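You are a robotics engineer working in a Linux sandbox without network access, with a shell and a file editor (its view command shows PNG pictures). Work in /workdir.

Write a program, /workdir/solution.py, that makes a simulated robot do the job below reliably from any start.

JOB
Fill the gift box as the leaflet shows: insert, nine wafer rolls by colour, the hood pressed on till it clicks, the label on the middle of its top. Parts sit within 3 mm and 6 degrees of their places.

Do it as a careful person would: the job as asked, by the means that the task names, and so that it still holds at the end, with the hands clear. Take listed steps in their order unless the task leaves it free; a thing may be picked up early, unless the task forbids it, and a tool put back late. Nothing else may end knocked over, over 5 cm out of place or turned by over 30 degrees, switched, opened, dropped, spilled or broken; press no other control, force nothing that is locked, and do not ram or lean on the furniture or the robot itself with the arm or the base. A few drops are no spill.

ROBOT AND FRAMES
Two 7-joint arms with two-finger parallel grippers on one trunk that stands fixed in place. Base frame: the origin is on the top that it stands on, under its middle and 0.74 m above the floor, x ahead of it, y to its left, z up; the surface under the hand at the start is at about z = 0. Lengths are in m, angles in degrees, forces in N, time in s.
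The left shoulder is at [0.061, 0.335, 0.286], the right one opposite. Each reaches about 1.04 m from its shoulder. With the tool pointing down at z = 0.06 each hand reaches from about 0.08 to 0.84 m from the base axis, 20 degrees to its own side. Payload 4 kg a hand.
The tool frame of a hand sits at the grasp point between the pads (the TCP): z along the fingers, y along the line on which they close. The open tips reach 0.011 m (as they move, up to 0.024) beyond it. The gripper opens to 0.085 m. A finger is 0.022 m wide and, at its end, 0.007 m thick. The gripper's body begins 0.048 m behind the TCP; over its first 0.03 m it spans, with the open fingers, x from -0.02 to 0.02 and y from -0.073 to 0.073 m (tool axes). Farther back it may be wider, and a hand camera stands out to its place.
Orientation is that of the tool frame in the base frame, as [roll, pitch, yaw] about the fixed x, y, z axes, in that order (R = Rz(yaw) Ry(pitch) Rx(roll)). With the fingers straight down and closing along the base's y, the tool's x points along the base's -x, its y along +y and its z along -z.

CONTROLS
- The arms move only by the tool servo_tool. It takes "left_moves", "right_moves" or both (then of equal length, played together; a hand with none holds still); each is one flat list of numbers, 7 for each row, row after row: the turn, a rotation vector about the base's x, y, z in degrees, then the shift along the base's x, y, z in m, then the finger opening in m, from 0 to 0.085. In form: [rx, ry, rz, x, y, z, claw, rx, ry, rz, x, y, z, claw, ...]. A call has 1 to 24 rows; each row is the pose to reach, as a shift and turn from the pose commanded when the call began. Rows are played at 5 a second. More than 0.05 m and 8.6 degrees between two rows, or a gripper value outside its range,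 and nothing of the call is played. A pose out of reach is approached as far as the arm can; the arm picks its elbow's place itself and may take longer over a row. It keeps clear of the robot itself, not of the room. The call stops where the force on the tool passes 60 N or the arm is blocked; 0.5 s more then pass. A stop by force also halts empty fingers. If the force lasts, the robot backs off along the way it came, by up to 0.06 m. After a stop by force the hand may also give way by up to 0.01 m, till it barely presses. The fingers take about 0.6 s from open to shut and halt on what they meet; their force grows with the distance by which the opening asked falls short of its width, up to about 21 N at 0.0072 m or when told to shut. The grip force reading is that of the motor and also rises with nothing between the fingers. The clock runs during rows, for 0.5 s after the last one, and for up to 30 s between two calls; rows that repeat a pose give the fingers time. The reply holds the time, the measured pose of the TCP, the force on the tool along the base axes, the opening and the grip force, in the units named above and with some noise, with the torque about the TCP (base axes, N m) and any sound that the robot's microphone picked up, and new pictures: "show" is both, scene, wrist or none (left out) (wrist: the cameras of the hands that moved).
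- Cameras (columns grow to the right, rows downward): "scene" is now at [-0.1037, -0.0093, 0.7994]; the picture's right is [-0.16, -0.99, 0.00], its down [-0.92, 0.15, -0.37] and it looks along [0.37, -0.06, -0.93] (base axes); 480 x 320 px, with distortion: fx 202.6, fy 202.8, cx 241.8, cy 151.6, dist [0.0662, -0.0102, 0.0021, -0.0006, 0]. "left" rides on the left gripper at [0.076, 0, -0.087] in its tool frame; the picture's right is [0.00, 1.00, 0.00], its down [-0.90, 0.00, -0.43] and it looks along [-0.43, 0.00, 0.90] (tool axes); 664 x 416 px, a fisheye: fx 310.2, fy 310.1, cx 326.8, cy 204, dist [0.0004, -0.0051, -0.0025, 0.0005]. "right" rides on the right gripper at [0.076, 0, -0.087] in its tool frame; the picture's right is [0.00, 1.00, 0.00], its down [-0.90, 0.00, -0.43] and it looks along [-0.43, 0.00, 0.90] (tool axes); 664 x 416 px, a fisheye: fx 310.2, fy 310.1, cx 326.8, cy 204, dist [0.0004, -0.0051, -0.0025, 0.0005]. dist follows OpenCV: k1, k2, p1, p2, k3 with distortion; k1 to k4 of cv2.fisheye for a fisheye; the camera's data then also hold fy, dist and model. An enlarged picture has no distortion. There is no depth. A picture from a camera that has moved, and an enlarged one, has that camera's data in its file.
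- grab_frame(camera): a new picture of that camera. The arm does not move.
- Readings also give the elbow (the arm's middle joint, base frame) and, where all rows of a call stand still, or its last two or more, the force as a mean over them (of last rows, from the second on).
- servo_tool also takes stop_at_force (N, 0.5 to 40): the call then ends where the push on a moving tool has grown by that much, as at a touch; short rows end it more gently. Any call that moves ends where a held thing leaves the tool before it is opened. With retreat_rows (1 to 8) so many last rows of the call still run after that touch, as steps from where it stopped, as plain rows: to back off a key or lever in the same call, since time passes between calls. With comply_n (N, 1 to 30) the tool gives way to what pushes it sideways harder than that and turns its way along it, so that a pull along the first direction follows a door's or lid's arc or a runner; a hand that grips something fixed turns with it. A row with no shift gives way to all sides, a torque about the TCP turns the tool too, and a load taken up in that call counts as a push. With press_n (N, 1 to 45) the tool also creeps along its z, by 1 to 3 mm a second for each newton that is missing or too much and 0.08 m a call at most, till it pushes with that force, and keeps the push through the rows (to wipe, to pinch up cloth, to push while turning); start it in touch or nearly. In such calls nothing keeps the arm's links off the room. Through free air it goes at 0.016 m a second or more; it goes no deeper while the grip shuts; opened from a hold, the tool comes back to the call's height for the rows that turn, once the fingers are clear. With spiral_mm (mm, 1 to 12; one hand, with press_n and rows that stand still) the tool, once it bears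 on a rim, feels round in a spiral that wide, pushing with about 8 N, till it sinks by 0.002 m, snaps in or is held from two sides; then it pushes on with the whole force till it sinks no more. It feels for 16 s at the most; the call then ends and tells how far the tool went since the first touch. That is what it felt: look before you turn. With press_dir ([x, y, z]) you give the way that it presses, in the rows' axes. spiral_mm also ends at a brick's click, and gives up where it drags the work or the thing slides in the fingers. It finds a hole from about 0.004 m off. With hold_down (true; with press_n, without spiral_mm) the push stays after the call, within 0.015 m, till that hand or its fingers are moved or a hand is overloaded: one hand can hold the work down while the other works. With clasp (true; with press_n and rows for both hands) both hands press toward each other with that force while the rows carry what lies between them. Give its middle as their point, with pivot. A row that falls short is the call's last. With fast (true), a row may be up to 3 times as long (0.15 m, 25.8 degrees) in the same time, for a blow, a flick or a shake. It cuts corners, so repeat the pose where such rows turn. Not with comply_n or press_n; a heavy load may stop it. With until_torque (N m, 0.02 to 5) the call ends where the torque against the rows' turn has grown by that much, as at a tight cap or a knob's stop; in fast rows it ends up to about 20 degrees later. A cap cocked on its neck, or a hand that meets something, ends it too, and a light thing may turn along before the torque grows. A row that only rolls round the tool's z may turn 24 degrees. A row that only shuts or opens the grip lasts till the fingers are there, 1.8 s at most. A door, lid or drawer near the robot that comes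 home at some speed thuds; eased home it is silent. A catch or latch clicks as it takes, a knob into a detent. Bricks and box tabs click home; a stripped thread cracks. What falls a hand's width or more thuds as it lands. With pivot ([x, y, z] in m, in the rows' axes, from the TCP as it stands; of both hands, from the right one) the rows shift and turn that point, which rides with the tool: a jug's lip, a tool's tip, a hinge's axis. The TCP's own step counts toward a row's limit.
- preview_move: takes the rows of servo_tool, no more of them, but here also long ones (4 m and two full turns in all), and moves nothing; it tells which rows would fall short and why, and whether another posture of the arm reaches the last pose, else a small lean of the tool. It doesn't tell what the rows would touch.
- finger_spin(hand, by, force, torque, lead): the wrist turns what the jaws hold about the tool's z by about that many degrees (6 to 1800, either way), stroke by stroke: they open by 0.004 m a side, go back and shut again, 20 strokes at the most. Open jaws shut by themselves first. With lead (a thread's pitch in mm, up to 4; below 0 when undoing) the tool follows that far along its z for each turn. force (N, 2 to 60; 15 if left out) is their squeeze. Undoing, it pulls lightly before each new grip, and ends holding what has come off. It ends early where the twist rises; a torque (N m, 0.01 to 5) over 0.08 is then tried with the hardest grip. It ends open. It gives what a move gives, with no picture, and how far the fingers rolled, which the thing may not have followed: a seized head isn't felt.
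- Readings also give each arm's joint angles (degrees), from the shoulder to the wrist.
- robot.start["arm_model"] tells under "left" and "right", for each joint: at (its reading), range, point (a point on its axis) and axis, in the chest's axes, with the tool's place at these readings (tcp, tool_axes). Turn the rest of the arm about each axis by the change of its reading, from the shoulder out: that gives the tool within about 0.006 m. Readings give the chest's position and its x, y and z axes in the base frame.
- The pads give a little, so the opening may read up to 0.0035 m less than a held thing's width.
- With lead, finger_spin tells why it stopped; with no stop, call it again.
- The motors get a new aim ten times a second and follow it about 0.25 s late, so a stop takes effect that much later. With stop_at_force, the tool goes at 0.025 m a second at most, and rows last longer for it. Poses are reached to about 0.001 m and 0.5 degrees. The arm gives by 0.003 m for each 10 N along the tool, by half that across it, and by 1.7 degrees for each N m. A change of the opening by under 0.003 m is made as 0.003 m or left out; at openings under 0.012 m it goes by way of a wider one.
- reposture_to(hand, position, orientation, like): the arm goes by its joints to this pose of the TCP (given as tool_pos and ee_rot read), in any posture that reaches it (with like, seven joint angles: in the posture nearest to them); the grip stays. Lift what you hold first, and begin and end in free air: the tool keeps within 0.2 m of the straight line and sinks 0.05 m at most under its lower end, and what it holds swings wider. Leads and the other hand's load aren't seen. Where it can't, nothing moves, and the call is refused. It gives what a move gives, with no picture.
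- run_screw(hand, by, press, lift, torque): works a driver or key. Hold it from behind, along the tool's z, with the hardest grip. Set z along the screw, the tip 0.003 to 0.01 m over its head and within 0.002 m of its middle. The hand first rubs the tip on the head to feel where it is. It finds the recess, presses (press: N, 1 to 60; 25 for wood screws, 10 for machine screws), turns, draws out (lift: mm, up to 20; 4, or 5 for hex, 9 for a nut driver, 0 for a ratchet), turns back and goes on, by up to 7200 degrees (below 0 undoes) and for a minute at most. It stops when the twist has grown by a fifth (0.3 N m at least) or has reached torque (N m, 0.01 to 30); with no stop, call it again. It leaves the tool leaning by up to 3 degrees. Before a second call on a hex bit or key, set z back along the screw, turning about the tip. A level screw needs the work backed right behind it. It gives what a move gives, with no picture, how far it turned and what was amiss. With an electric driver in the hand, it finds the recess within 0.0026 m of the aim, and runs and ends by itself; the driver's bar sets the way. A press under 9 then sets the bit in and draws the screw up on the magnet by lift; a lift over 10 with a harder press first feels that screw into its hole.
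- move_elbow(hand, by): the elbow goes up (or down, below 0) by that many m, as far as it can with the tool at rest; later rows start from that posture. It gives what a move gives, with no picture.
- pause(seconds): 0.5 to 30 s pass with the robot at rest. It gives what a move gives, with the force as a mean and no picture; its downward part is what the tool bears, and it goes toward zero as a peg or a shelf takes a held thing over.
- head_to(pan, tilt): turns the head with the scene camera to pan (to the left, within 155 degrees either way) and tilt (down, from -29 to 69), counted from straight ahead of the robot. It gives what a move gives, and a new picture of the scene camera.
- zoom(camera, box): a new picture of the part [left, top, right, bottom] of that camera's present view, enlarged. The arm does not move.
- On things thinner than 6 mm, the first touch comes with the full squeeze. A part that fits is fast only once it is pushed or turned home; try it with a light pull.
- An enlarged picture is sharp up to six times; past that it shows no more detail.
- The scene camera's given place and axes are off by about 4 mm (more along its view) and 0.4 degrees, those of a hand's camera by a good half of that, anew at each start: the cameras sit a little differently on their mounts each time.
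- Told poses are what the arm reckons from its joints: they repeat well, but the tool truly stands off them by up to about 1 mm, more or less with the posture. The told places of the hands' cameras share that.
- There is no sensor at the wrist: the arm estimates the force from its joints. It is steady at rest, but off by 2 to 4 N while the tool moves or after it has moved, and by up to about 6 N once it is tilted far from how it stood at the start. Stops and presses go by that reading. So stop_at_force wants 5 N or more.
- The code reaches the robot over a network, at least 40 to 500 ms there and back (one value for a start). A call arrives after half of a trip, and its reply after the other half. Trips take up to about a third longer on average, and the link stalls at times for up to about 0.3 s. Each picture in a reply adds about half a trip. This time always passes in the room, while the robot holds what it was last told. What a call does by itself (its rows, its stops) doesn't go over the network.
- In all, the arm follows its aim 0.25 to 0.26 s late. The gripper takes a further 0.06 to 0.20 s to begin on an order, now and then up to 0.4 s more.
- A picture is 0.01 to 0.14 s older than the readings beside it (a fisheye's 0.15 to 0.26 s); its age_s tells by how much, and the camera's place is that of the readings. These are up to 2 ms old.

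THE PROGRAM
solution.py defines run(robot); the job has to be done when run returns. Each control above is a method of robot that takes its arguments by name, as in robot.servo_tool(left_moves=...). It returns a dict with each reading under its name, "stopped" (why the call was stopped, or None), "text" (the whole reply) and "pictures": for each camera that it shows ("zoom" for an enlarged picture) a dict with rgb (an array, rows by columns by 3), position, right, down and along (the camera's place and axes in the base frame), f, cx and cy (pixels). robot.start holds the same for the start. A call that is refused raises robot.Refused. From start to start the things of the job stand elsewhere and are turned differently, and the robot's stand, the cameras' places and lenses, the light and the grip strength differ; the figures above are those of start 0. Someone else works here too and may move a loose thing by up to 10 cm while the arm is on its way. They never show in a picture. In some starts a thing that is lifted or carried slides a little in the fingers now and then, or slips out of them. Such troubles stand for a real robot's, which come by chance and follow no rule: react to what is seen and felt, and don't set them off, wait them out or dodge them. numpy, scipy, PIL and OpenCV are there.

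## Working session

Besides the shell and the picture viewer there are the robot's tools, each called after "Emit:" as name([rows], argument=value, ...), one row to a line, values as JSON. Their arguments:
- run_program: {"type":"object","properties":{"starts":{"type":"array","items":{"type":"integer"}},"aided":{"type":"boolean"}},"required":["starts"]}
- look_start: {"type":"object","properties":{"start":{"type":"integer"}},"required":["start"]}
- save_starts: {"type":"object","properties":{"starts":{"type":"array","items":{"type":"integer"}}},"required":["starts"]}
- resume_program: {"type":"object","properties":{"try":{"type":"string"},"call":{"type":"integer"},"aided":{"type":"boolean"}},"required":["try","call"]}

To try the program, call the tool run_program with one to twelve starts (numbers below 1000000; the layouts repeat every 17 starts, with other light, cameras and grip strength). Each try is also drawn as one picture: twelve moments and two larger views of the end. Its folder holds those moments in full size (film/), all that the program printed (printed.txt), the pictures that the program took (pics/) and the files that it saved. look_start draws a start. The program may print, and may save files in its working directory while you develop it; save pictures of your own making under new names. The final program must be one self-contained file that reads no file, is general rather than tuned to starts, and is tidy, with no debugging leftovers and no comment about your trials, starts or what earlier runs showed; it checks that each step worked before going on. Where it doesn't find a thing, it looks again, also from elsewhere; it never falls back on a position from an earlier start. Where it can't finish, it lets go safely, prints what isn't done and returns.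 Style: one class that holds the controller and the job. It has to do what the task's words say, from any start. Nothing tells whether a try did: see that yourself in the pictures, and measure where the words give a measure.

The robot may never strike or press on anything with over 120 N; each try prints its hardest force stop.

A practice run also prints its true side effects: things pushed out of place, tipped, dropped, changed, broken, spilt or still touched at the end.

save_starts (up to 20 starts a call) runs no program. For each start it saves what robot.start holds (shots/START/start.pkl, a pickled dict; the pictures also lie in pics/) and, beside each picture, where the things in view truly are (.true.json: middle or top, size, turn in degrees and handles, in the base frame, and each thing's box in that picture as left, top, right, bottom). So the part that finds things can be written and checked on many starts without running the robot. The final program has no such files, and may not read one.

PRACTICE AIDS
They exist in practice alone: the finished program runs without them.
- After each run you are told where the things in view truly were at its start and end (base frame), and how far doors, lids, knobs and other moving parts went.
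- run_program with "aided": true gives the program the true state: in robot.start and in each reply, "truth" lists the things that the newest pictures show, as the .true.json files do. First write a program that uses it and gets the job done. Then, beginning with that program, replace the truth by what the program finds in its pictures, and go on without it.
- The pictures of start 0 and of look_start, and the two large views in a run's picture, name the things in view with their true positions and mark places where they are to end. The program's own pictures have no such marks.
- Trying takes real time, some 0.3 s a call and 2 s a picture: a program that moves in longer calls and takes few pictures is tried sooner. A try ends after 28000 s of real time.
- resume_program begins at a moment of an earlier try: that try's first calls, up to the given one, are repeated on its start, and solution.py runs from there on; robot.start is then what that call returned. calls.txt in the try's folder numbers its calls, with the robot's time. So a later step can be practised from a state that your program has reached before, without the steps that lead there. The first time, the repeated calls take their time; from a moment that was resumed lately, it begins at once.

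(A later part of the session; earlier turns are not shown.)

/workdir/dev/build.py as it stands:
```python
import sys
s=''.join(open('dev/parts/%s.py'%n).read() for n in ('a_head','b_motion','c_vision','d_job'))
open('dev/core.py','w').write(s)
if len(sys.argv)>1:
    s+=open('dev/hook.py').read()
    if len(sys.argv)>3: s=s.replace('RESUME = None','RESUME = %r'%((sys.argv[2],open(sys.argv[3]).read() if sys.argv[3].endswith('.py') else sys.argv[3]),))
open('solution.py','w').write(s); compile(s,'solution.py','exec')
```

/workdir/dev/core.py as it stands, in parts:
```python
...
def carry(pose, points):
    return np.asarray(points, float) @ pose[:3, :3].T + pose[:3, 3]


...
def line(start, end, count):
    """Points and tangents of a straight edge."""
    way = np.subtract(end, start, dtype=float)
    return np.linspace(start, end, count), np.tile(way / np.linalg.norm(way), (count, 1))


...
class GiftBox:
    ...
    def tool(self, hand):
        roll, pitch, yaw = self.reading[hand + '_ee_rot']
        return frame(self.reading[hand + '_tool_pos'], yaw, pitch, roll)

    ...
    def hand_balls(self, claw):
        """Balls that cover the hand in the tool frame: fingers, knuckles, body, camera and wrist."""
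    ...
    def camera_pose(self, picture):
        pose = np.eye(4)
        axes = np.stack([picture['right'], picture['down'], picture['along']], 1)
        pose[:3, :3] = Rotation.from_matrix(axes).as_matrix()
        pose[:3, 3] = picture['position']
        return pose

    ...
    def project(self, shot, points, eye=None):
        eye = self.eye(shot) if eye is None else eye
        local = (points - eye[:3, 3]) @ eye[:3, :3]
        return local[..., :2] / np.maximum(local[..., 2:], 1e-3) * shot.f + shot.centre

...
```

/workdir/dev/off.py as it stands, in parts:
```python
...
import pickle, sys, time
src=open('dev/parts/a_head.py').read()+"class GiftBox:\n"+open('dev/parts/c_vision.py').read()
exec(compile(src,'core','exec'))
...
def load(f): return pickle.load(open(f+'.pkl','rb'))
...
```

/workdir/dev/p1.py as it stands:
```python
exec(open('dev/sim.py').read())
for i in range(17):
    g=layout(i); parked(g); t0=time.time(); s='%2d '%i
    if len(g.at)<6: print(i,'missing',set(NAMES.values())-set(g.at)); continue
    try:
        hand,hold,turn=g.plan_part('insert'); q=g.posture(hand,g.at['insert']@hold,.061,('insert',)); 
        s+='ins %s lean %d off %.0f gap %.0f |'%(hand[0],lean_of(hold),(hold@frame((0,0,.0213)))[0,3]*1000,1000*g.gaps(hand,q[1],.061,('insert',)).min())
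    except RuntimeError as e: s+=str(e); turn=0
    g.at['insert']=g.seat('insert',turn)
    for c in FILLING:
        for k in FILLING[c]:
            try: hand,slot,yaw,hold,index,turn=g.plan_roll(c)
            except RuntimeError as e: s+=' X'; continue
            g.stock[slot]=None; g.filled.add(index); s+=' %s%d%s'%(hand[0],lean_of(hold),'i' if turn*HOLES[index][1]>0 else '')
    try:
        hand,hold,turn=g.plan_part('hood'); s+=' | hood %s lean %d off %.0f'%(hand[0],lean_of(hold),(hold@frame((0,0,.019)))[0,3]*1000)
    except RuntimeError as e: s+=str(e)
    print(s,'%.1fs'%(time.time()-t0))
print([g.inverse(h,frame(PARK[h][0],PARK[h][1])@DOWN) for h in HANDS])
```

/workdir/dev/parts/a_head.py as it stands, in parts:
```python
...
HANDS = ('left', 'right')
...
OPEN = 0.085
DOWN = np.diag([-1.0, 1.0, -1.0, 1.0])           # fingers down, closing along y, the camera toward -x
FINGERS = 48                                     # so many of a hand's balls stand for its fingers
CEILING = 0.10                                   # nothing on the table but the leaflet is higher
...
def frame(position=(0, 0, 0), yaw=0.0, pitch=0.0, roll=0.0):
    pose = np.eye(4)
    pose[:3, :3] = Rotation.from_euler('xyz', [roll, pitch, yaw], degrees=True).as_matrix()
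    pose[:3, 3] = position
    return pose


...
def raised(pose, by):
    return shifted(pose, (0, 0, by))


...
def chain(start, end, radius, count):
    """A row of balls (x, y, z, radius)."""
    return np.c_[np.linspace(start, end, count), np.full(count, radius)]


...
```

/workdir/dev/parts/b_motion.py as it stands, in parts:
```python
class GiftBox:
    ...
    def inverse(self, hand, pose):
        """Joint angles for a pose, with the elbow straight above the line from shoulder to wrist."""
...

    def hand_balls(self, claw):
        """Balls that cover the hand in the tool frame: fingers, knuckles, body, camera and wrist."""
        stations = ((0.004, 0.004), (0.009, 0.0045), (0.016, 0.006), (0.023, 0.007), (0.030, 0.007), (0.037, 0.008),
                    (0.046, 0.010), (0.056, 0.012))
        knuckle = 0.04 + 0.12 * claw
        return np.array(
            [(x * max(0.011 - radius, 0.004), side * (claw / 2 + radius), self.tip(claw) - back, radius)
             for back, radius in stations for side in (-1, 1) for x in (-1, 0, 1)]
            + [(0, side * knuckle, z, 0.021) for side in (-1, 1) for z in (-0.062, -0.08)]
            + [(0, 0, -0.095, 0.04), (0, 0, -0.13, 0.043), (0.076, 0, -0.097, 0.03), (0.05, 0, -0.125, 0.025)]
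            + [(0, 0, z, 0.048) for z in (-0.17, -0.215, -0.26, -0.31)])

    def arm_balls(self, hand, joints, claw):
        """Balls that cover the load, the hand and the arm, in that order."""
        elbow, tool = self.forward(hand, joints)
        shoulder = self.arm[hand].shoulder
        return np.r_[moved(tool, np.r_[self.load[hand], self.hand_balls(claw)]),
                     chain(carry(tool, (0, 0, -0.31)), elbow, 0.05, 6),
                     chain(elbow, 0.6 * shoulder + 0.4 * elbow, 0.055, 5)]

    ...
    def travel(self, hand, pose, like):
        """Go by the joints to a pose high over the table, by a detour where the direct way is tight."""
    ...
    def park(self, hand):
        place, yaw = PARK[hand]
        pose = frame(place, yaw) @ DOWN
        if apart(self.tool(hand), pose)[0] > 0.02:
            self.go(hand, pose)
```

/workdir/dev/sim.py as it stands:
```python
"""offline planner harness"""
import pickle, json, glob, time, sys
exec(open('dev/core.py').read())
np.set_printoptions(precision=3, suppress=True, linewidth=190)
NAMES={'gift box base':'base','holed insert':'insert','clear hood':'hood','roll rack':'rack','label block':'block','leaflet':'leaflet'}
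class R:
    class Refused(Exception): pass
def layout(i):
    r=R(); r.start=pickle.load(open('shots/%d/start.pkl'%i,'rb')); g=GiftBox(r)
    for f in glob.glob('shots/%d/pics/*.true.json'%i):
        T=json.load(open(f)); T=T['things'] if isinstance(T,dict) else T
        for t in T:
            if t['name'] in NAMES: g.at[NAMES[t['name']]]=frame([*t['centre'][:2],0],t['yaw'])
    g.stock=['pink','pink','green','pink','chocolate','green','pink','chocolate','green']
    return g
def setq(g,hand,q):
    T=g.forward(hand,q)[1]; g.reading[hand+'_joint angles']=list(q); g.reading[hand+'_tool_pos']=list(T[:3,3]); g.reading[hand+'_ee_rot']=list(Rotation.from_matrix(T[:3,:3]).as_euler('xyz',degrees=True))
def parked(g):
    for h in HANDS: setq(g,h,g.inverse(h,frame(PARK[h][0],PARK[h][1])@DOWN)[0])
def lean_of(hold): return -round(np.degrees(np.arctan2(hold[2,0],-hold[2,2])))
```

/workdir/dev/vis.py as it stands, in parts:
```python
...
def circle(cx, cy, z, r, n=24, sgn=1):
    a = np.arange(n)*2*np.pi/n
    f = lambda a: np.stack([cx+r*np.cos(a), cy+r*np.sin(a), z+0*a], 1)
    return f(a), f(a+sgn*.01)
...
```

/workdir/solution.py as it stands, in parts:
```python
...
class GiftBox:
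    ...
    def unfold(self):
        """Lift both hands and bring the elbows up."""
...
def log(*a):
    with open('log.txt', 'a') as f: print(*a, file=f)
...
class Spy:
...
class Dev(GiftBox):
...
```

Emit:
run_program(starts=[8,9], aided=true)

```text
start 8: the program ran to its end; ended at 66 s after 26 calls; force stops 0; side effects: none; picture: runs/015_start8/film.png
truly, at the start (base frame, m): gift box base middle [0.241, 0.013, 0.01], turned 17.0 degrees; holed insert middle [0.204, 0.194, 0.015], turned 99.0 degrees; pink wafer roll middle [0.21, -0.166, 0.048], turned -94.0 degrees; pink wafer roll middle [0.206, -0.217, 0.048], turned -94.0 degrees; pink wafer roll middle [0.202, -0.269, 0.048], turned -94.0 degrees; pink wafer roll middle [0.26, -0.169, 0.048], turned -94.0 degrees; chocolate wafer roll middle [0.256, -0.221, 0.048], turned -94.0 degrees; chocolate wafer roll middle [0.252, -0.273, 0.048], turned -94.0 degrees; green wafer roll middle [0.31, -0.173, 0.048], turned -94.0 degrees; green wafer roll middle [0.306, -0.225, 0.048], turned -94.0 degrees; green wafer roll middle [0.302, -0.277, 0.048], turned -94.0 degrees; gift label middle [0.402, 0.039, 0.046], turned -85.0 degrees; clear hood middle [0.336, 0.245, 0.043], turned -88.0 degrees; leaflet middle [0.586, -0.023, 0.133], turned -90.0 degrees; label block middle [0.428, 0.041, 0.023], turned -85.0 degrees; roll rack middle [0.256, -0.221, 0.015], turned -94.0 degrees
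truly, at the end (base frame, m): gift box base middle [0.241, 0.013, 0.01], turned 17.0 degrees; holed insert middle [0.204, 0.194, 0.015], turned 99.0 degrees; pink wafer roll middle [0.21, -0.166, 0.048], turned -94.0 degrees; pink wafer roll middle [0.206, -0.217, 0.048], turned -94.0 degrees; pink wafer roll middle [0.202, -0.269, 0.048], turned -94.0 degrees; pink wafer roll middle [0.26, -0.169, 0.048], turned -94.0 degrees; chocolate wafer roll middle [0.256, -0.221, 0.048], turned -94.0 degrees; chocolate wafer roll middle [0.252, -0.273, 0.048], turned -94.0 degrees; green wafer roll middle [0.31, -0.173, 0.048], turned -94.0 degrees; green wafer roll middle [0.306, -0.225, 0.048], turned -94.0 degrees; green wafer roll middle [0.302, -0.277, 0.048], turned -94.0 degrees; gift label middle [0.402, 0.039, 0.046], turned -85.0 degrees; clear hood middle [0.336, 0.245, 0.043], turned -88.0 degrees; label block middle [0.428, 0.041, 0.023], turned -85.0 degrees; leaflet middle [0.586, -0.023, 0.133], turned -90.0 degrees; roll rack middle [0.256, -0.221, 0.015], turned -94.0 degrees

start 9: the program ran to its end; ended at 26 s after 8 calls; force stops 0; side effects: none; picture: runs/015_start9/film.png
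truly, at the start (base frame, m): gift box base middle [0.311, -0.084, 0.01], turned -28.0 degrees; holed insert middle [0.245, 0.183, 0.015], turned 78.0 degrees; pink wafer roll middle [0.265, -0.268, 0.048], turned -90.0 degrees; pink wafer roll middle [0.265, -0.32, 0.048], turned -90.0 degrees; pink wafer roll middle [0.265, -0.372, 0.048], turned -90.0 degrees; pink wafer roll middle [0.315, -0.268, 0.048], turned -90.0 degrees; chocolate wafer roll middle [0.315, -0.32, 0.048], turned -90.0 degrees; chocolate wafer roll middle [0.315, -0.372, 0.048], turned -90.0 degrees; green wafer roll middle [0.365, -0.268, 0.048], turned -90.0 degrees; green wafer roll middle [0.365, -0.32, 0.048], turned -90.0 degrees; green wafer roll middle [0.365, -0.372, 0.048], turned -90.0 degrees; gift label middle [0.448, 0.015, 0.046], turned -99.0 degrees; clear hood middle [0.35, 0.142, 0.043], turned -99.0 degrees; leaflet middle [0.644, -0.021, 0.133], turned -90.0 degrees; label block middle [0.474, 0.011, 0.023], turned -99.0 degrees; roll rack middle [0.315, -0.32, 0.015], turned -90.0 degrees
truly, at the end (base frame, m): gift box base middle [0.311, -0.084, 0.01], turned -28.0 degrees; holed insert middle [0.245, 0.183, 0.015], turned 78.0 degrees; pink wafer roll middle [0.265, -0.268, 0.048], turned -90.0 degrees; pink wafer roll middle [0.265, -0.32, 0.048], turned -90.0 degrees; pink wafer roll middle [0.265, -0.372, 0.048], turned -90.0 degrees; pink wafer roll middle [0.315, -0.268, 0.048], turned -90.0 degrees; chocolate wafer roll middle [0.315, -0.32, 0.048], turned -90.0 degrees; chocolate wafer roll middle [0.315, -0.372, 0.048], turned -90.0 degrees; green wafer roll middle [0.365, -0.268, 0.048], turned -90.0 degrees; green wafer roll middle [0.365, -0.32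, 0.048], turned -90.0 degrees; green wafer roll middle [0.365, -0.372, 0.048], turned -90.0 degrees; gift label middle [0.448, 0.015, 0.046], turned -99.0 degrees; clear hood middle [0.35, 0.142, 0.043], turned -99.0 degrees; tea towel middle [0.274, 0.47, 0.023], its own corners [[0.336, 0.571, 0.034], [0.222, 0.553, 0.001], [0.267, 0.422, 0.058], [0.37, 0.406, 0.005]], 26% lying open; roll rack middle [0.315, -0.32, 0.015], turned -90.0 degrees
```

```bash
cd /workdir && cut -c1-220 runs/015_start8/log.txt | head -24; cut -c1-220 runs/015_start9/log.txt; cat > dev/t5.py <<'EOF'
exec(open('dev/sim.py').read())
g=layout(8); ims=[]
fs=sorted(glob.glob('runs/015_start8/z*.pkl'))
for f in fs[:6]:
    z=pickle.load(open(f,'rb')); rgb=cv2.imread(f[:-3]+'png'); g.reading=z['reading']; L=g.tool('left'); p=z['pic']
    sh=SimpleNamespace(camera='right',told=g.camera_pose(p),f=p['f'],centre=np.array([p['cx'],p['cy']]))
    c=.0004; last=f==fs[5]
    a,b=np.meshgrid(np.arange(-.09,.11,c) if not last else np.arange(-.07,.13,c),np.arange(-.2,.04,c))
    P=np.dstack([0*a,a,b]) if not last else np.dstack([a,0*a,b])
    uv=g.project(sh,carry(L,P)).astype(np.float32); im=cv2.remap(np.clip(rgb*1.5,0,255).astype(np.uint8),uv,None,cv2.INTER_LINEAR)
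    for x,y,zz,r in g.hand_balls(z['reading']['left_finger_gap']):
        if not last and (x!=0 or y<-1e-4): continue
        cv2.circle(im,(int(((x if last else y)-a[0,0])/c),int((zz+.2)/c)),int(r/c),(0,255,0),1)
    for k in range(0,600,25): cv2.line(im,(0,k),(8,k),(0,0,255)); cv2.line(im,(k,590),(k,600),(0,0,255))
    ims.append(im[:600,:500])
cv2.imwrite('pics/m.png',np.vstack([np.hstack(ims[:3]),np.hstack(ims[3:])]))
EOF
python dev/t5.py
```

```text
  #1 2s ser l [382.9, 94.6, 380.0] [-179.9, 0.2, -180.0] F [0.7, -0.9, -2.1] g 85.3 0.1   
  #2 3s mov l [383.1, 94.5, 379.8] [-180.0, 0.0, -180.0] F [0.6, -0.9, -2.3] g 85.3 0.1 [18, 13, -22, 79, 5, 88, 139]  ['left hand out of reach, approached as far as the arm can: row 1']
  #3 4s ser r [436.5, -323.1, 379.9] [-180.0, 0.0, -179.9] F [-0.6, -2.7, -1.0] g 85.3 0.1   
  #4 8s mov r [436.4, -323.2, 379.8] [-180.0, 0.0, -179.9] F [-1.6, 0.5, -1.6] g 85.3 0.1 [-146, -11, -134, 82, -8, 88, -168]  ['right hand out of reach, approached as far as the arm can: row 1']
  #5 16s rep l [270.0, 510.3, 360.2] [179.9, 0.2, 40.0] F [1.5, -0.6, -0.4] g 85.3 0.1 [-40, -4, 0, 101, 0, 83, 0]  
  #6 17s ser l [270.4, 509.3, 360.0] [-179.9, -0.2, 40.0] F [1.0, 0.0, -1.0] g 85.3 0.0   
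  #7 27s rep r [320.2, -339.4, 399.8] [-180.0, 0.0, -0.1] F [-1.4, -1.9, -0.6] g 85.3 0.0 [-6, -7, -3, 96, 0, 91, 2]  
  #8 28s ser r [319.5, -340.8, 399.8] [-180.0, 0.0, -0.1] F [-0.9, 0.4, -0.8] g 85.3 0.1   
  #9 36s rep l [299.6, 149.8, 249.9] [-179.9, 0.0, 89.8] F [1.4, 0.4, -0.6] g 85.3 0.1 [26, 3, -10, 114, 0, 62, -127]  
  #10 37s ser l [300.0, 150.0, 250.0] [-179.9, 0.0, 90.3] F [0.7, 0.3, -0.7] g 85.3 0.1   
(np.float64(2.9831783882888705), array([  2.6103,   5.089 ,   0.    , 134.4632, -74.5795,  69.2313, -43.7777]))
  #11 42s rep r [301.0, -38.8, 332.0] [-179.7, 64.5, -89.8] F [-1.3, 1.4, 0.6] g 85.3 0.1 [-3, 5, -6, 134, -74, 68, -43]  
  #12 44s ser r [301.1, -38.8, 332.1] [-179.6, 64.5, -89.6] F [-1.4, 1.4, 0.6] g 85.3 0.0   
  #13 46s ser l [300.1, 150.0, 250.0] [-179.9, 0.0, 90.3] F [0.7, 0.2, -0.7] g 85.3 0.0   
  #15 48s ser l [300.0, 150.0, 250.0] [-179.9, 0.0, 90.3] F [0.7, 0.2, -0.7] g 60.5 0.1   
  #17 51s ser l [300.0, 150.0, 249.9] [-179.9, 0.0, 90.3] F [0.8, 0.2, -0.7] g 47.1 0.0   
  #19 54s ser l [300.0, 150.0, 249.9] [-179.9, 0.0, 90.3] F [0.7, 0.1, -0.5] g 15.2 0.0   
  #21 57s ser l [300.0, 150.0, 249.9] [-179.9, 0.0, 90.3] F [0.7, 0.3, -0.5] g 0.0 14.8   
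  #23 63s rep l [299.7, 149.8, 250.1] [179.9, 0.2, 0.2] F [-0.5, 1.1, -0.9] g 0.0 14.2 [32, 3, -3, 114, 0, 62, -36]  
  #24 65s ser l [300.6, 150.1, 250.2] [180.0, -0.3, -0.3] F [-0.7, 0.6, -0.9] g 0.0 14.1   
  #1 2s ser l [388.5, 101.6, 380.3] [-180.0, 0.1, -179.9] F [-0.6, -0.3, 0.2] g 85.1 0.0   
  #2 3s mov l [389.0, 101.1, 380.2] [-180.0, 0.0, -179.9] F [-0.6, -0.3, 0.2] g 85.1 0.0 [13, 13, -27, 78, 6, 88, 138]  ['left hand out of reach, approached as far as the arm can: row 1']
  #3 4s ser r [386.9, -382.8, 380.0] [-179.9, 0.1, 179.8] F [-0.5, 0.6, -0.1] g 85.1 0.1   
  #4 6s mov r [386.7, -383.1, 380.1] [-179.8, 0.0, 179.9] F [-0.7, 0.2, 0.1] g 85.1 0.1 [93, -15, 85, 92, 15, 89, 171]  ['right hand out of reach, approached as far as the arm can: row 1']
  #5 14s rep l [270.4, 510.0, 360.6] [-179.9, 0.1, 39.8] F [0.9, 1.3, 0.7] g 85.1 0.0 [-41, -4, 0, 101, 0, 83, 1]  
  #6 15s ser l [269.2, 510.1, 359.3] [179.9, -0.3, 40.3] F [0.7, 0.2, 1.2] g 85.1 0.0   
  #7 25s rep r [320.0, -339.9, 400.0] [180.0, -0.2, 0.3] F [1.0, 0.4, 0.5] g 85.1 0.0 [0, -7, 1, 96, 0, 91, 2]  
  #8 26s ser r [320.1, -339.9, 400.0] [179.9, 0.3, -0.2] F [0.2, -0.3, 0.0] g 85.1 0.0   
```

View /workdir/pics/m.png

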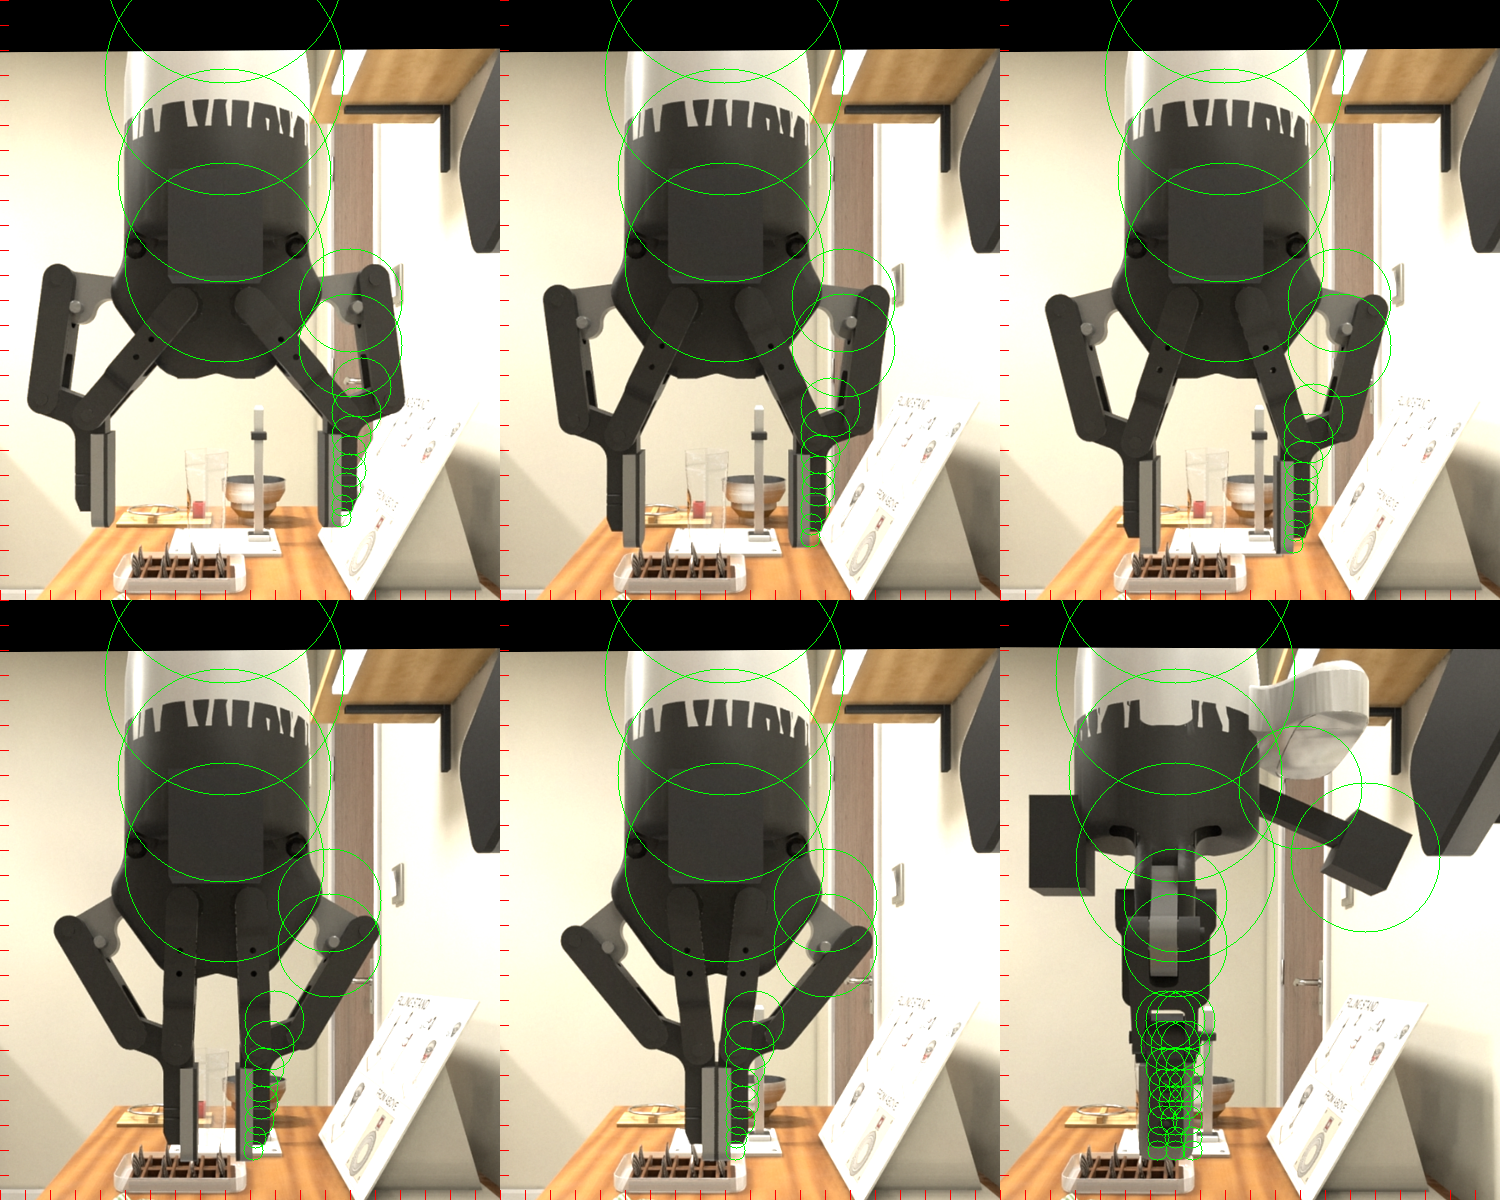

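```bash
cd /workdir
python - <<'EOF'
p='dev/parts/b_motion.py'; s=open(p).read()
a=s.index('    def hand_balls'); b=s.index('    def arm_balls')
s=s[:a]+'''    def hand_balls(self, claw):
        """Balls that cover the hand in the tool frame: first the fingers, then links, body, camera and wrist."""
        tip, half = self.tip(claw), claw / 2
        knuckle = np.array([np.interp(claw, (0, 0.047, OPEN), (0.0555, 0.0615, 0.062)), -0.064 - 0.28 * claw])
        fingers, links = [], []
        for side in (-1, 1):
            for x in (-1, 0, 1):
                fingers += [chain((0.007 * x, side * (half + 0.004), tip - 0.003), (0.007 * x, side * (half + 0.004), tip - 0.036), 0.0042, 7),
                            chain((0.004 * x, side * (half + 0.008), tip - 0.012), (0.004 * x, side * (half + 0.008), tip - 0.045), 0.006, 5)]
            for x in (-0.008, 0.008):
                joint = (x, side * (half + 0.026), tip - 0.049)
                links += [chain(joint, (x, side * knuckle[0], knuckle[1]), 0.0075, 6),
                          chain((1.4 * x, side * (half + 0.009), tip - 0.045), (1.4 * x, side * 0.013, -0.08), 0.008, 5)]
        body = [(0, 0, -0.075, 0.03), (0, 0, -0.1, 0.042), (0, 0, -0.13, 0.042), (0.076, 0, -0.098, 0.021),
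                (0.05, 0, -0.113, 0.015), (-0.042, 0, -0.102, 0.027), (0.052, -0.025, -0.153, 0.026), (0.052, 0.025, -0.153, 0.026)]
        return np.concatenate(fingers + links + [body, chain((0, 0, -0.17), (0, 0, -0.31), 0.047, 4)])

'''+s[b:]
open(p,'w').write(s)
p='dev/parts/a_head.py'; s=open(p).read()
s=s.replace("FINGERS = 48 ","FINGERS = 72 ")
s=s.replace("""    return np.c_[np.linspace(start, end, count), np.full(count, radius)]""","""    share = np.arange(count)[:, None] / (count - 1)
    return np.array([*start, radius]) * (1 - share) + np.array([*end, radius]) * share""")
open(p,'w').write(s)
EOF
python dev/build.py dev && cat >> solution.py <<'EOF'
def run(robot):
    g = Dev(Spy(robot)); g.unfold()
    for h in HANDS: g.park(h)
    g.at['leaflet'] = frame((0.62, 0, 0), -90)
    for place, yaw in (((0.26, 0.0, 0.16), 200), ((0.25, -0.15, 0.16), 120)):
        T = frame(place, yaw) @ DOWN
        g.travel('right', raised(T, 0.06), g.inverse('right', T)[0])
        cmd = np.array(place)+[0, 0, .06]
        def step(d, n=1, rest=2, **kw):
            nonlocal cmd
            d = np.array(d)/1000; rows = []
            for i in list(range(1, n+1))+[n]*rest: rows += [0, 0, 0, *(d*i/n), 0.085]
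            r = robot.servo_tool(right_moves=[float(v) for v in rows], **kw); g.reading.update(r); cmd = cmd+d
            e = g.tool('right'); rv = Rotation.from_matrix(e[:3, :3]@T[:3, :3].T).as_rotvec(degrees=True)
            log('E', d*1000, n, 'err', ((e[:3, 3]-cmd)*1000).round(1), rv.round(1), 'foot', ((carry(e, (0, 0, .095))-cmd+[0, 0, .095])*1000).round(1), r['right_joint angles'], r['right_contact_force'])
        step([0, 0, 0]); step([0, 0, 0]); step([0, 0, -55], 3); step([0, 0, 0]); step([0, 0, -5], 1)
        for d in ([.3, 0, 0], [.3, 0, 0], [.3, 0, 0], [-.3, 0, 0], [-.3, 0, 0], [-1, 0, 0], [1, 0, 0], [0, .5, 0], [0, .5, 0], [0, -.5, 0], [0, -.5, 0], [0, -2, 0], [0, 2, 0]): step(d)
        for k in range(3): step([0, 0, -3], 2)
        step([0, 0, -4], 3, stop_at_force=6); step([0, 0, 0], rest=10)
        step([0, 0, 70], 3)
EOF
```

```text
(no output)
```

Emit:
run_program(starts=[10], aided=true)

```text
start 10: the program ran to its end; ended at 108 s after 58 calls; force stops 0; side effects: none; picture: runs/016_start10/film.png
truly, at the start (base frame, m): gift box base middle [0.269, 0.012, 0.01], turned 178.0 degrees; holed insert middle [0.202, 0.268, 0.015], turned 119.0 degrees; pink wafer roll middle [0.215, -0.168, 0.048], turned -90.0 degrees; pink wafer roll middle [0.215, -0.22, 0.048], turned -90.0 degrees; pink wafer roll middle [0.215, -0.272, 0.048], turned -90.0 degrees; pink wafer roll middle [0.265, -0.168, 0.048], turned -90.0 degrees; chocolate wafer roll middle [0.265, -0.22, 0.048], turned -90.0 degrees; chocolate wafer roll middle [0.265, -0.272, 0.048], turned -90.0 degrees; green wafer roll middle [0.315, -0.168, 0.048], turned -90.0 degrees; green wafer roll middle [0.315, -0.22, 0.048], turned -90.0 degrees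; green wafer roll middle [0.315, -0.272, 0.048], turned -90.0 degrees; gift label middle [0.387, 0.034, 0.046], turned -96.0 degrees; clear hood middle [0.338, 0.235, 0.043], turned -82.0 degrees; leaflet middle [0.567, -0.002, 0.133], turned -88.0 degrees; label block middle [0.412, 0.032, 0.023], turned -96.0 degrees; roll rack middle [0.265, -0.22, 0.015], turned -90.0 degrees
truly, at the end (base frame, m): gift box base middle [0.269, 0.012, 0.01], turned 178.0 degrees; holed insert middle [0.202, 0.268, 0.015], turned 119.0 degrees; pink wafer roll middle [0.215, -0.168, 0.048], turned -90.0 degrees; pink wafer roll middle [0.215, -0.22, 0.048], turned -90.0 degrees; pink wafer roll middle [0.215, -0.272, 0.048], turned -90.0 degrees; pink wafer roll middle [0.265, -0.168, 0.048], turned -90.0 degrees; chocolate wafer roll middle [0.265, -0.22, 0.048], turned -90.0 degrees; chocolate wafer roll middle [0.265, -0.272, 0.048], turned -90.0 degrees; green wafer roll middle [0.315, -0.168, 0.048], turned -90.0 degrees; green wafer roll middle [0.315, -0.22, 0.048], turned -90.0 degrees; green wafer roll middle [0.315, -0.272, 0.048], turned -90.0 degrees; gift label middle [0.387, 0.034, 0.046], turned -96.0 degrees; clear hood middle [0.338, 0.235, 0.043], turned -82.0 degrees; roll rack middle [0.265, -0.22, 0.015], turned -90.0 degrees; label block middle [0.412, 0.032, 0.023], turned -96.0 degrees; tea towel middle [0.224, 0.57, 0.023], its own corners [[0.286, 0.671, 0.034], [0.172, 0.653, 0.001], [0.217, 0.522, 0.058], [0.32, 0.506, 0.005]], 26% lying open
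```

```bash
cd /workdir && cut -c1-200 runs/016_start10/log.txt | grep -v '^  #[1-8] '
```

```text
  #9 30s rep r [259.9, 0.8, 218.8] [-180.0, 0.1, 19.8] F [0.0, -0.1, 0.5] g 85.1 0.0 [57, 16, -1, 104, 0, 59, -39]  
E [0. 0. 0.] 1 err [-0.1 -0.4  0. ] [ 0.1  0.1 -0.3] foot [-0.3 -0.3  0. ] [57.3, 16.0, -1.4, 104.8, 0.3, 59.3, -39.1] [0.4, 1.3, -0.5]
E [0. 0. 0.] 1 err [-0.1 -0.4  0. ] [ 0.1  0.1 -0.3] foot [-0.3 -0.3  0. ] [57.3, 16.0, -1.4, 104.8, 0.3, 59.3, -39.1] [0.4, 1.3, -0.5]
E [  0.   0. -55.] 3 err [ 0.  -0.2 -0.4] [ 0.1  0.1 -0.3] foot [-0.2 -0.1 -0.4] [57.2, 20.7, -1.6, 110.2, 0.6, 49.2, -39.4] [-2.0, 1.5, 1.7]
E [0. 0. 0.] 1 err [ 0.  -0.1 -0.3] [ 0.1  0.1 -0.3] foot [-0.2  0.  -0.3] [57.2, 20.6, -1.6, 110.2, 0.6, 49.2, -39.4] [-2.0, 1.5, 1.7]
E [ 0.  0. -5.] 1 err [0.2 0.2 0. ] [ 0.1  0.1 -0.3] foot [-0.   0.3  0. ] [57.2, 21.1, -1.6, 110.5, 0.6, 48.4, -39.4] [-2.6, 1.3, 2.1]
E [0.3 0.  0. ] 1 err [-0.1  0.2  0. ] [ 0.1  0.1 -0.3] foot [-0.3  0.3  0. ] [57.2, 21.1, -1.6, 110.5, 0.6, 48.4, -39.4] [-2.6, 1.3, 2.2]
E [0.3 0.  0. ] 1 err [-0.4  0.2  0. ] [ 0.1  0.1 -0.3] foot [-0.6  0.3  0. ] [57.2, 21.1, -1.6, 110.5, 0.6, 48.4, -39.4] [-2.6, 1.3, 2.1]
E [0.3 0.  0. ] 1 err [0.4 0.3 0. ] [ 0.1  0.1 -0.3] foot [0.2 0.4 0. ] [57.1, 21.2, -1.6, 110.4, 0.6, 48.4, -39.3] [-2.1, 0.6, 1.1]
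E [-0.3  0.   0. ] 1 err [0.7 0.3 0.1] [ 0.1  0.1 -0.3] foot [0.5 0.4 0.1] [57.1, 21.2, -1.6, 110.4, 0.6, 48.4, -39.3] [-2.0, 0.6, 1.2]
E [-0.3  0.   0. ] 1 err [-0.1  0.5  0.1] [ 0.1  0.1 -0.3] foot [-0.3  0.6  0.1] [57.2, 21.1, -1.6, 110.5, 0.6, 48.4, -39.4] [-3.0, 0.9, 0.3]
E [-1.  0.  0.] 1 err [-0.2  0.1  0.1] [ 0.1  0.1 -0.3] foot [-0.4  0.2  0.1] [57.3, 21.1, -1.7, 110.6, 0.6, 48.3, -39.5] [-2.2, 1.4, -0.1]
E [1. 0. 0.] 1 err [-0.2  0.2  0. ] [ 0.1  0.1 -0.3] foot [-0.4  0.3  0. ] [57.2, 21.1, -1.6, 110.5, 0.6, 48.4, -39.4] [-2.2, 1.9, -0.9]
E [0.  0.5 0. ] 1 err [-0.2 -0.3  0.1] [ 0.1  0.1 -0.3] foot [-0.4 -0.2  0.1] [57.2, 21.1, -1.6, 110.5, 0.6, 48.4, -39.4] [-2.3, 1.9, -0.7]
E [0.  0.5 0. ] 1 err [-0.3  0.  -0.1] [ 0.1  0.1 -0.3] foot [-0.5  0.1 -0.1] [57.3, 21.2, -1.7, 110.4, 0.6, 48.4, -39.5] [-3.5, 1.4, -0.3]
E [ 0.  -0.5  0. ] 1 err [-0.  -0.3  0.1] [ 0.1  0.1 -0.3] foot [-0.2 -0.2  0.1] [57.2, 21.1, -1.6, 110.5, 0.6, 48.4, -39.4] [-2.1, 0.4, -1.1]
E [ 0.  -0.5  0. ] 1 err [-0.1  0.2  0. ] [ 0.1  0.1 -0.3] foot [-0.3  0.3  0. ] [57.2, 21.1, -1.6, 110.5, 0.6, 48.4, -39.4] [-2.1, 0.4, -1.1]
E [ 0. -2.  0.] 1 err [ 0.2 -0.3 -0.1] [ 0.1  0.1 -0.3] foot [-0.  -0.2 -0.1] [57.0, 20.9, -1.6, 110.9, 0.6, 48.2, -39.2] [-1.3, 0.9, 0.0]
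E [0. 2. 0.] 1 err [-0.1 -0.3 -0.2] [ 0.1  0.1 -0.3] foot [-0.3 -0.2 -0.2] [57.2, 21.1, -1.7, 110.6, 0.6, 48.3, -39.4] [-1.3, -0.7, 0.9]
E [ 0.  0. -3.] 2 err [0.1 0.1 0.3] [ 0.1  0.1 -0.3] foot [-0.1  0.2  0.3] [57.2, 21.4, -1.7, 110.7, 0.6, 47.9, -39.4] [-1.3, 0.5, -0.7]
E [ 0.  0. -3.] 2 err [-0.  -0.2  0.3] [ 0.1  0.1 -0.3] foot [-0.2 -0.1  0.3] [57.2, 21.7, -1.7, 111.0, 0.6, 47.4, -39.4] [-1.3, 1.3, 1.8]
E [ 0.  0. -3.] 2 err [ 0.1 -0.   0.4] [ 0.1  0.1 -0.3] foot [-0.1  0.1  0.4] [57.1, 22.0, -1.7, 111.3, 0.6, 46.8, -39.4] [-3.0, 0.4, 1.9]
E [ 0.  0. -4.] 3 err [ 0.4  0.2 -0.6] [ 0.1  0.1 -0.3] foot [ 0.2  0.3 -0.6] [57.1, 22.5, -1.7, 111.6, 0.7, 46.0, -39.4] [-0.5, 2.9, 1.2]
E [0. 0. 0.] 1 err [ 0.4  0.3 -0.5] [ 0.1  0.1 -0.3] foot [ 0.2  0.4 -0.5] [57.1, 22.5, -1.7, 111.6, 0.7, 46.0, -39.4] [-0.6, 3.0, 1.2]
E [ 0.  0. 70.] 3 err [ 0.4 -0.2  0.1] [ 0.1  0.1 -0.3] foot [ 0.2 -0.1  0.1] [56.8, 16.3, -2.1, 105.0, 0.5, 58.7, -39.3] [-1.5, -0.1, -1.4]
  #10 71s rep r [249.8, -150.2, 220.2] [-179.9, 0.1, -59.9] F [-2.1, 1.8, -0.8] g 85.1 0.1 [46, 0, 3, 124, 0, 55, -102]  
E [0. 0. 0.] 1 err [-0.2 -0.1  0.1] [0.1 0.1 0.2] foot [-0.3  0.   0.1] [47.0, 0.1, 3.9, 124.2, -0.1, 55.7, -102.9] [-2.1, 1.7, -0.7]
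E [0. 0. 0.] 1 err [-0.1 -0.1  0.1] [0.1 0.1 0.2] foot [-0.2  0.   0.1] [47.0, 0.1, 3.9, 124.1, -0.1, 55.7, -102.9] [-2.1, 1.8, -0.8]
E [  0.   0. -55.] 3 err [-0.4 -0.7  0.3] [0.1 0.1 0.2] foot [-0.5 -0.6  0.3] [46.4, 6.1, 3.6, 130.7, -0.6, 43.1, -102.1] [-2.5, 2.0, 0.9]
E [0. 0. 0.] 1 err [-0.4 -0.6  0.4] [0.1 0.1 0.2] foot [-0.5 -0.5  0.4] [46.4, 6.1, 3.6, 130.7, -0.6, 43.2, -102.1] [-2.6, 2.0, 0.8]
E [ 0.  0. -5.] 1 err [-0.2  0.   0. ] [0.1 0.1 0.2] foot [-0.3  0.1  0. ] [46.4, 6.9, 3.6, 131.2, -0.7, 41.9, -102.1] [-1.1, -0.4, 1.0]
E [0.3 0.  0. ] 1 err [-0.4  0.1  0.1] [0.1 0.1 0.2] foot [-0.5  0.2  0.1] [46.4, 6.9, 3.6, 131.2, -0.7, 41.9, -102.1] [-1.2, -0.4, 1.0]
E [0.3 0.  0. ] 1 err [0.2 0.3 0. ] [0.1 0.1 0.2] foot [0.1 0.4 0. ] [46.3, 7.0, 3.6, 131.0, -0.7, 41.9, -101.9] [-2.3, 0.4, -1.0]
E [0.3 0.  0. ] 1 err [-0.1  0.4  0. ] [0.1 0.1 0.2] foot [-0.2  0.5  0. ] [46.3, 7.0, 3.6, 131.0, -0.7, 41.9, -101.9] [-2.3, 0.5, -0.9]
E [-0.3  0.   0. ] 1 err [0.1 0.4 0. ] [0.1 0.1 0.2] foot [0.  0.5 0. ] [46.3, 7.0, 3.6, 131.0, -0.7, 41.9, -101.9] [-2.3, 0.4, -0.9]
E [-0.3  0.   0. ] 1 err [0.5 0.4 0. ] [0.1 0.1 0.2] foot [0.4 0.5 0. ] [46.3, 7.0, 3.6, 131.0, -0.7, 41.9, -101.9] [-2.3, 0.4, -0.9]
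E [-1.  0.  0.] 1 err [ 0.2 -0.1 -0.1] [0.1 0.1 0.2] foot [ 0.1  0.  -0.1] [46.4, 6.9, 3.5, 131.2, -0.7, 41.8, -102.1] [-3.3, 0.1, -1.5]
E [1. 0. 0.] 1 err [ 0.2  0.3 -0.1] [0.1 0.1 0.2] foot [ 0.1  0.4 -0.1] [46.3, 7.0, 3.6, 131.1, -0.7, 41.9, -102.0] [-2.0, -0.2, -1.3]
E [0.  0.5 0. ] 1 err [ 0.1 -0.2  0. ] [0.1 0.1 0.2] foot [ 0.  -0.1  0. ] [46.3, 7.0, 3.6, 131.1, -0.7, 41.9, -102.0] [-2.0, -0.2, -1.2]
E [0.  0.5 0. ] 1 err [-0.1  0.1 -0.2] [0.1 0.1 0.2] foot [-0.2  0.2 -0.2] [41.6, 7.2, -1.7, 130.9, 0.2, 41.9, -103.4] [-0.9, 1.5, -0.8]
E [ 0.  -0.5  0. ] 1 err [-0.1  0.6 -0.1] [0.1 0.1 0.2] foot [-0.2  0.7 -0.1] [41.6, 7.2, -1.7, 130.9, 0.2, 41.9, -103.3] [-0.9, 1.5, -0.7]
E [ 0.  -0.5  0. ] 1 err [ 0.1 -0.2 -0.1] [0.1 0.1 0.2] foot [ 0.  -0.1 -0.1] [41.5, 7.1, -1.7, 131.0, 0.2, 41.8, -103.2] [-1.8, 1.2, -0.9]
E [ 0. -2.  0.] 1 err [ 0.4  0.  -0.3] [0.1 0.1 0.2] foot [ 0.3  0.1 -0.3] [41.3, 7.0, -1.6, 131.2, 0.2, 41.8, -102.8] [-1.5, 1.9, -0.6]
E [0. 2. 0.] 1 err [ 0.  -0.1 -0.2] [0.1 0.1 0.2] foot [-0.1  0.  -0.2] [41.5, 7.1, -1.7, 131.0, 0.2, 41.8, -103.2] [-2.0, -1.2, -1.8]
E [ 0.  0. -3.] 2 err [0.4 0.1 0. ] [0.1 0.1 0.2] foot [0.3 0.2 0. ] [41.5, 7.5, -1.7, 131.2, 0.2, 41.2, -103.2] [-2.0, 0.1, -0.5]
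E [ 0.  0. -3.] 2 err [ 0.2  0.1 -0.1] [0.1 0.1 0.2] foot [ 0.1  0.2 -0.1] [41.5, 8.0, -1.7, 131.5, 0.3, 40.5, -103.2] [-1.6, 0.6, 0.1]
E [ 0.  0. -3.] 2 err [0.3 0.2 0.3] [0.1 0.1 0.2] foot [0.2 0.3 0.3] [41.5, 8.4, -1.7, 131.8, 0.3, 39.8, -103.2] [-1.4, 1.5, 0.1]
E [ 0.  0. -4.] 3 err [ 0.1  0.1 -0.3] [0.1 0.1 0.2] foot [ 0.   0.2 -0.3] [41.5, 9.0, -1.7, 132.3, 0.3, 38.7, -103.3] [-2.2, 2.4, -0.2]
E [0. 0. 0.] 1 err [ 0.2  0.2 -0.2] [0.1 0.1 0.2] foot [ 0.1  0.3 -0.2] [41.5, 9.0, -1.7, 132.3, 0.3, 38.7, -103.3] [-2.4, 2.3, -0.3]
E [ 0.  0. 70.] 3 err [-0.1 -0.2  0.1] [ 0.1 -0.   0.2] foot [-0.   0.   0.1] [41.1, 0.6, -1.9, 124.4, -0.1, 55.0, -102.8] [-2.2, -0.4, -1.9]
```

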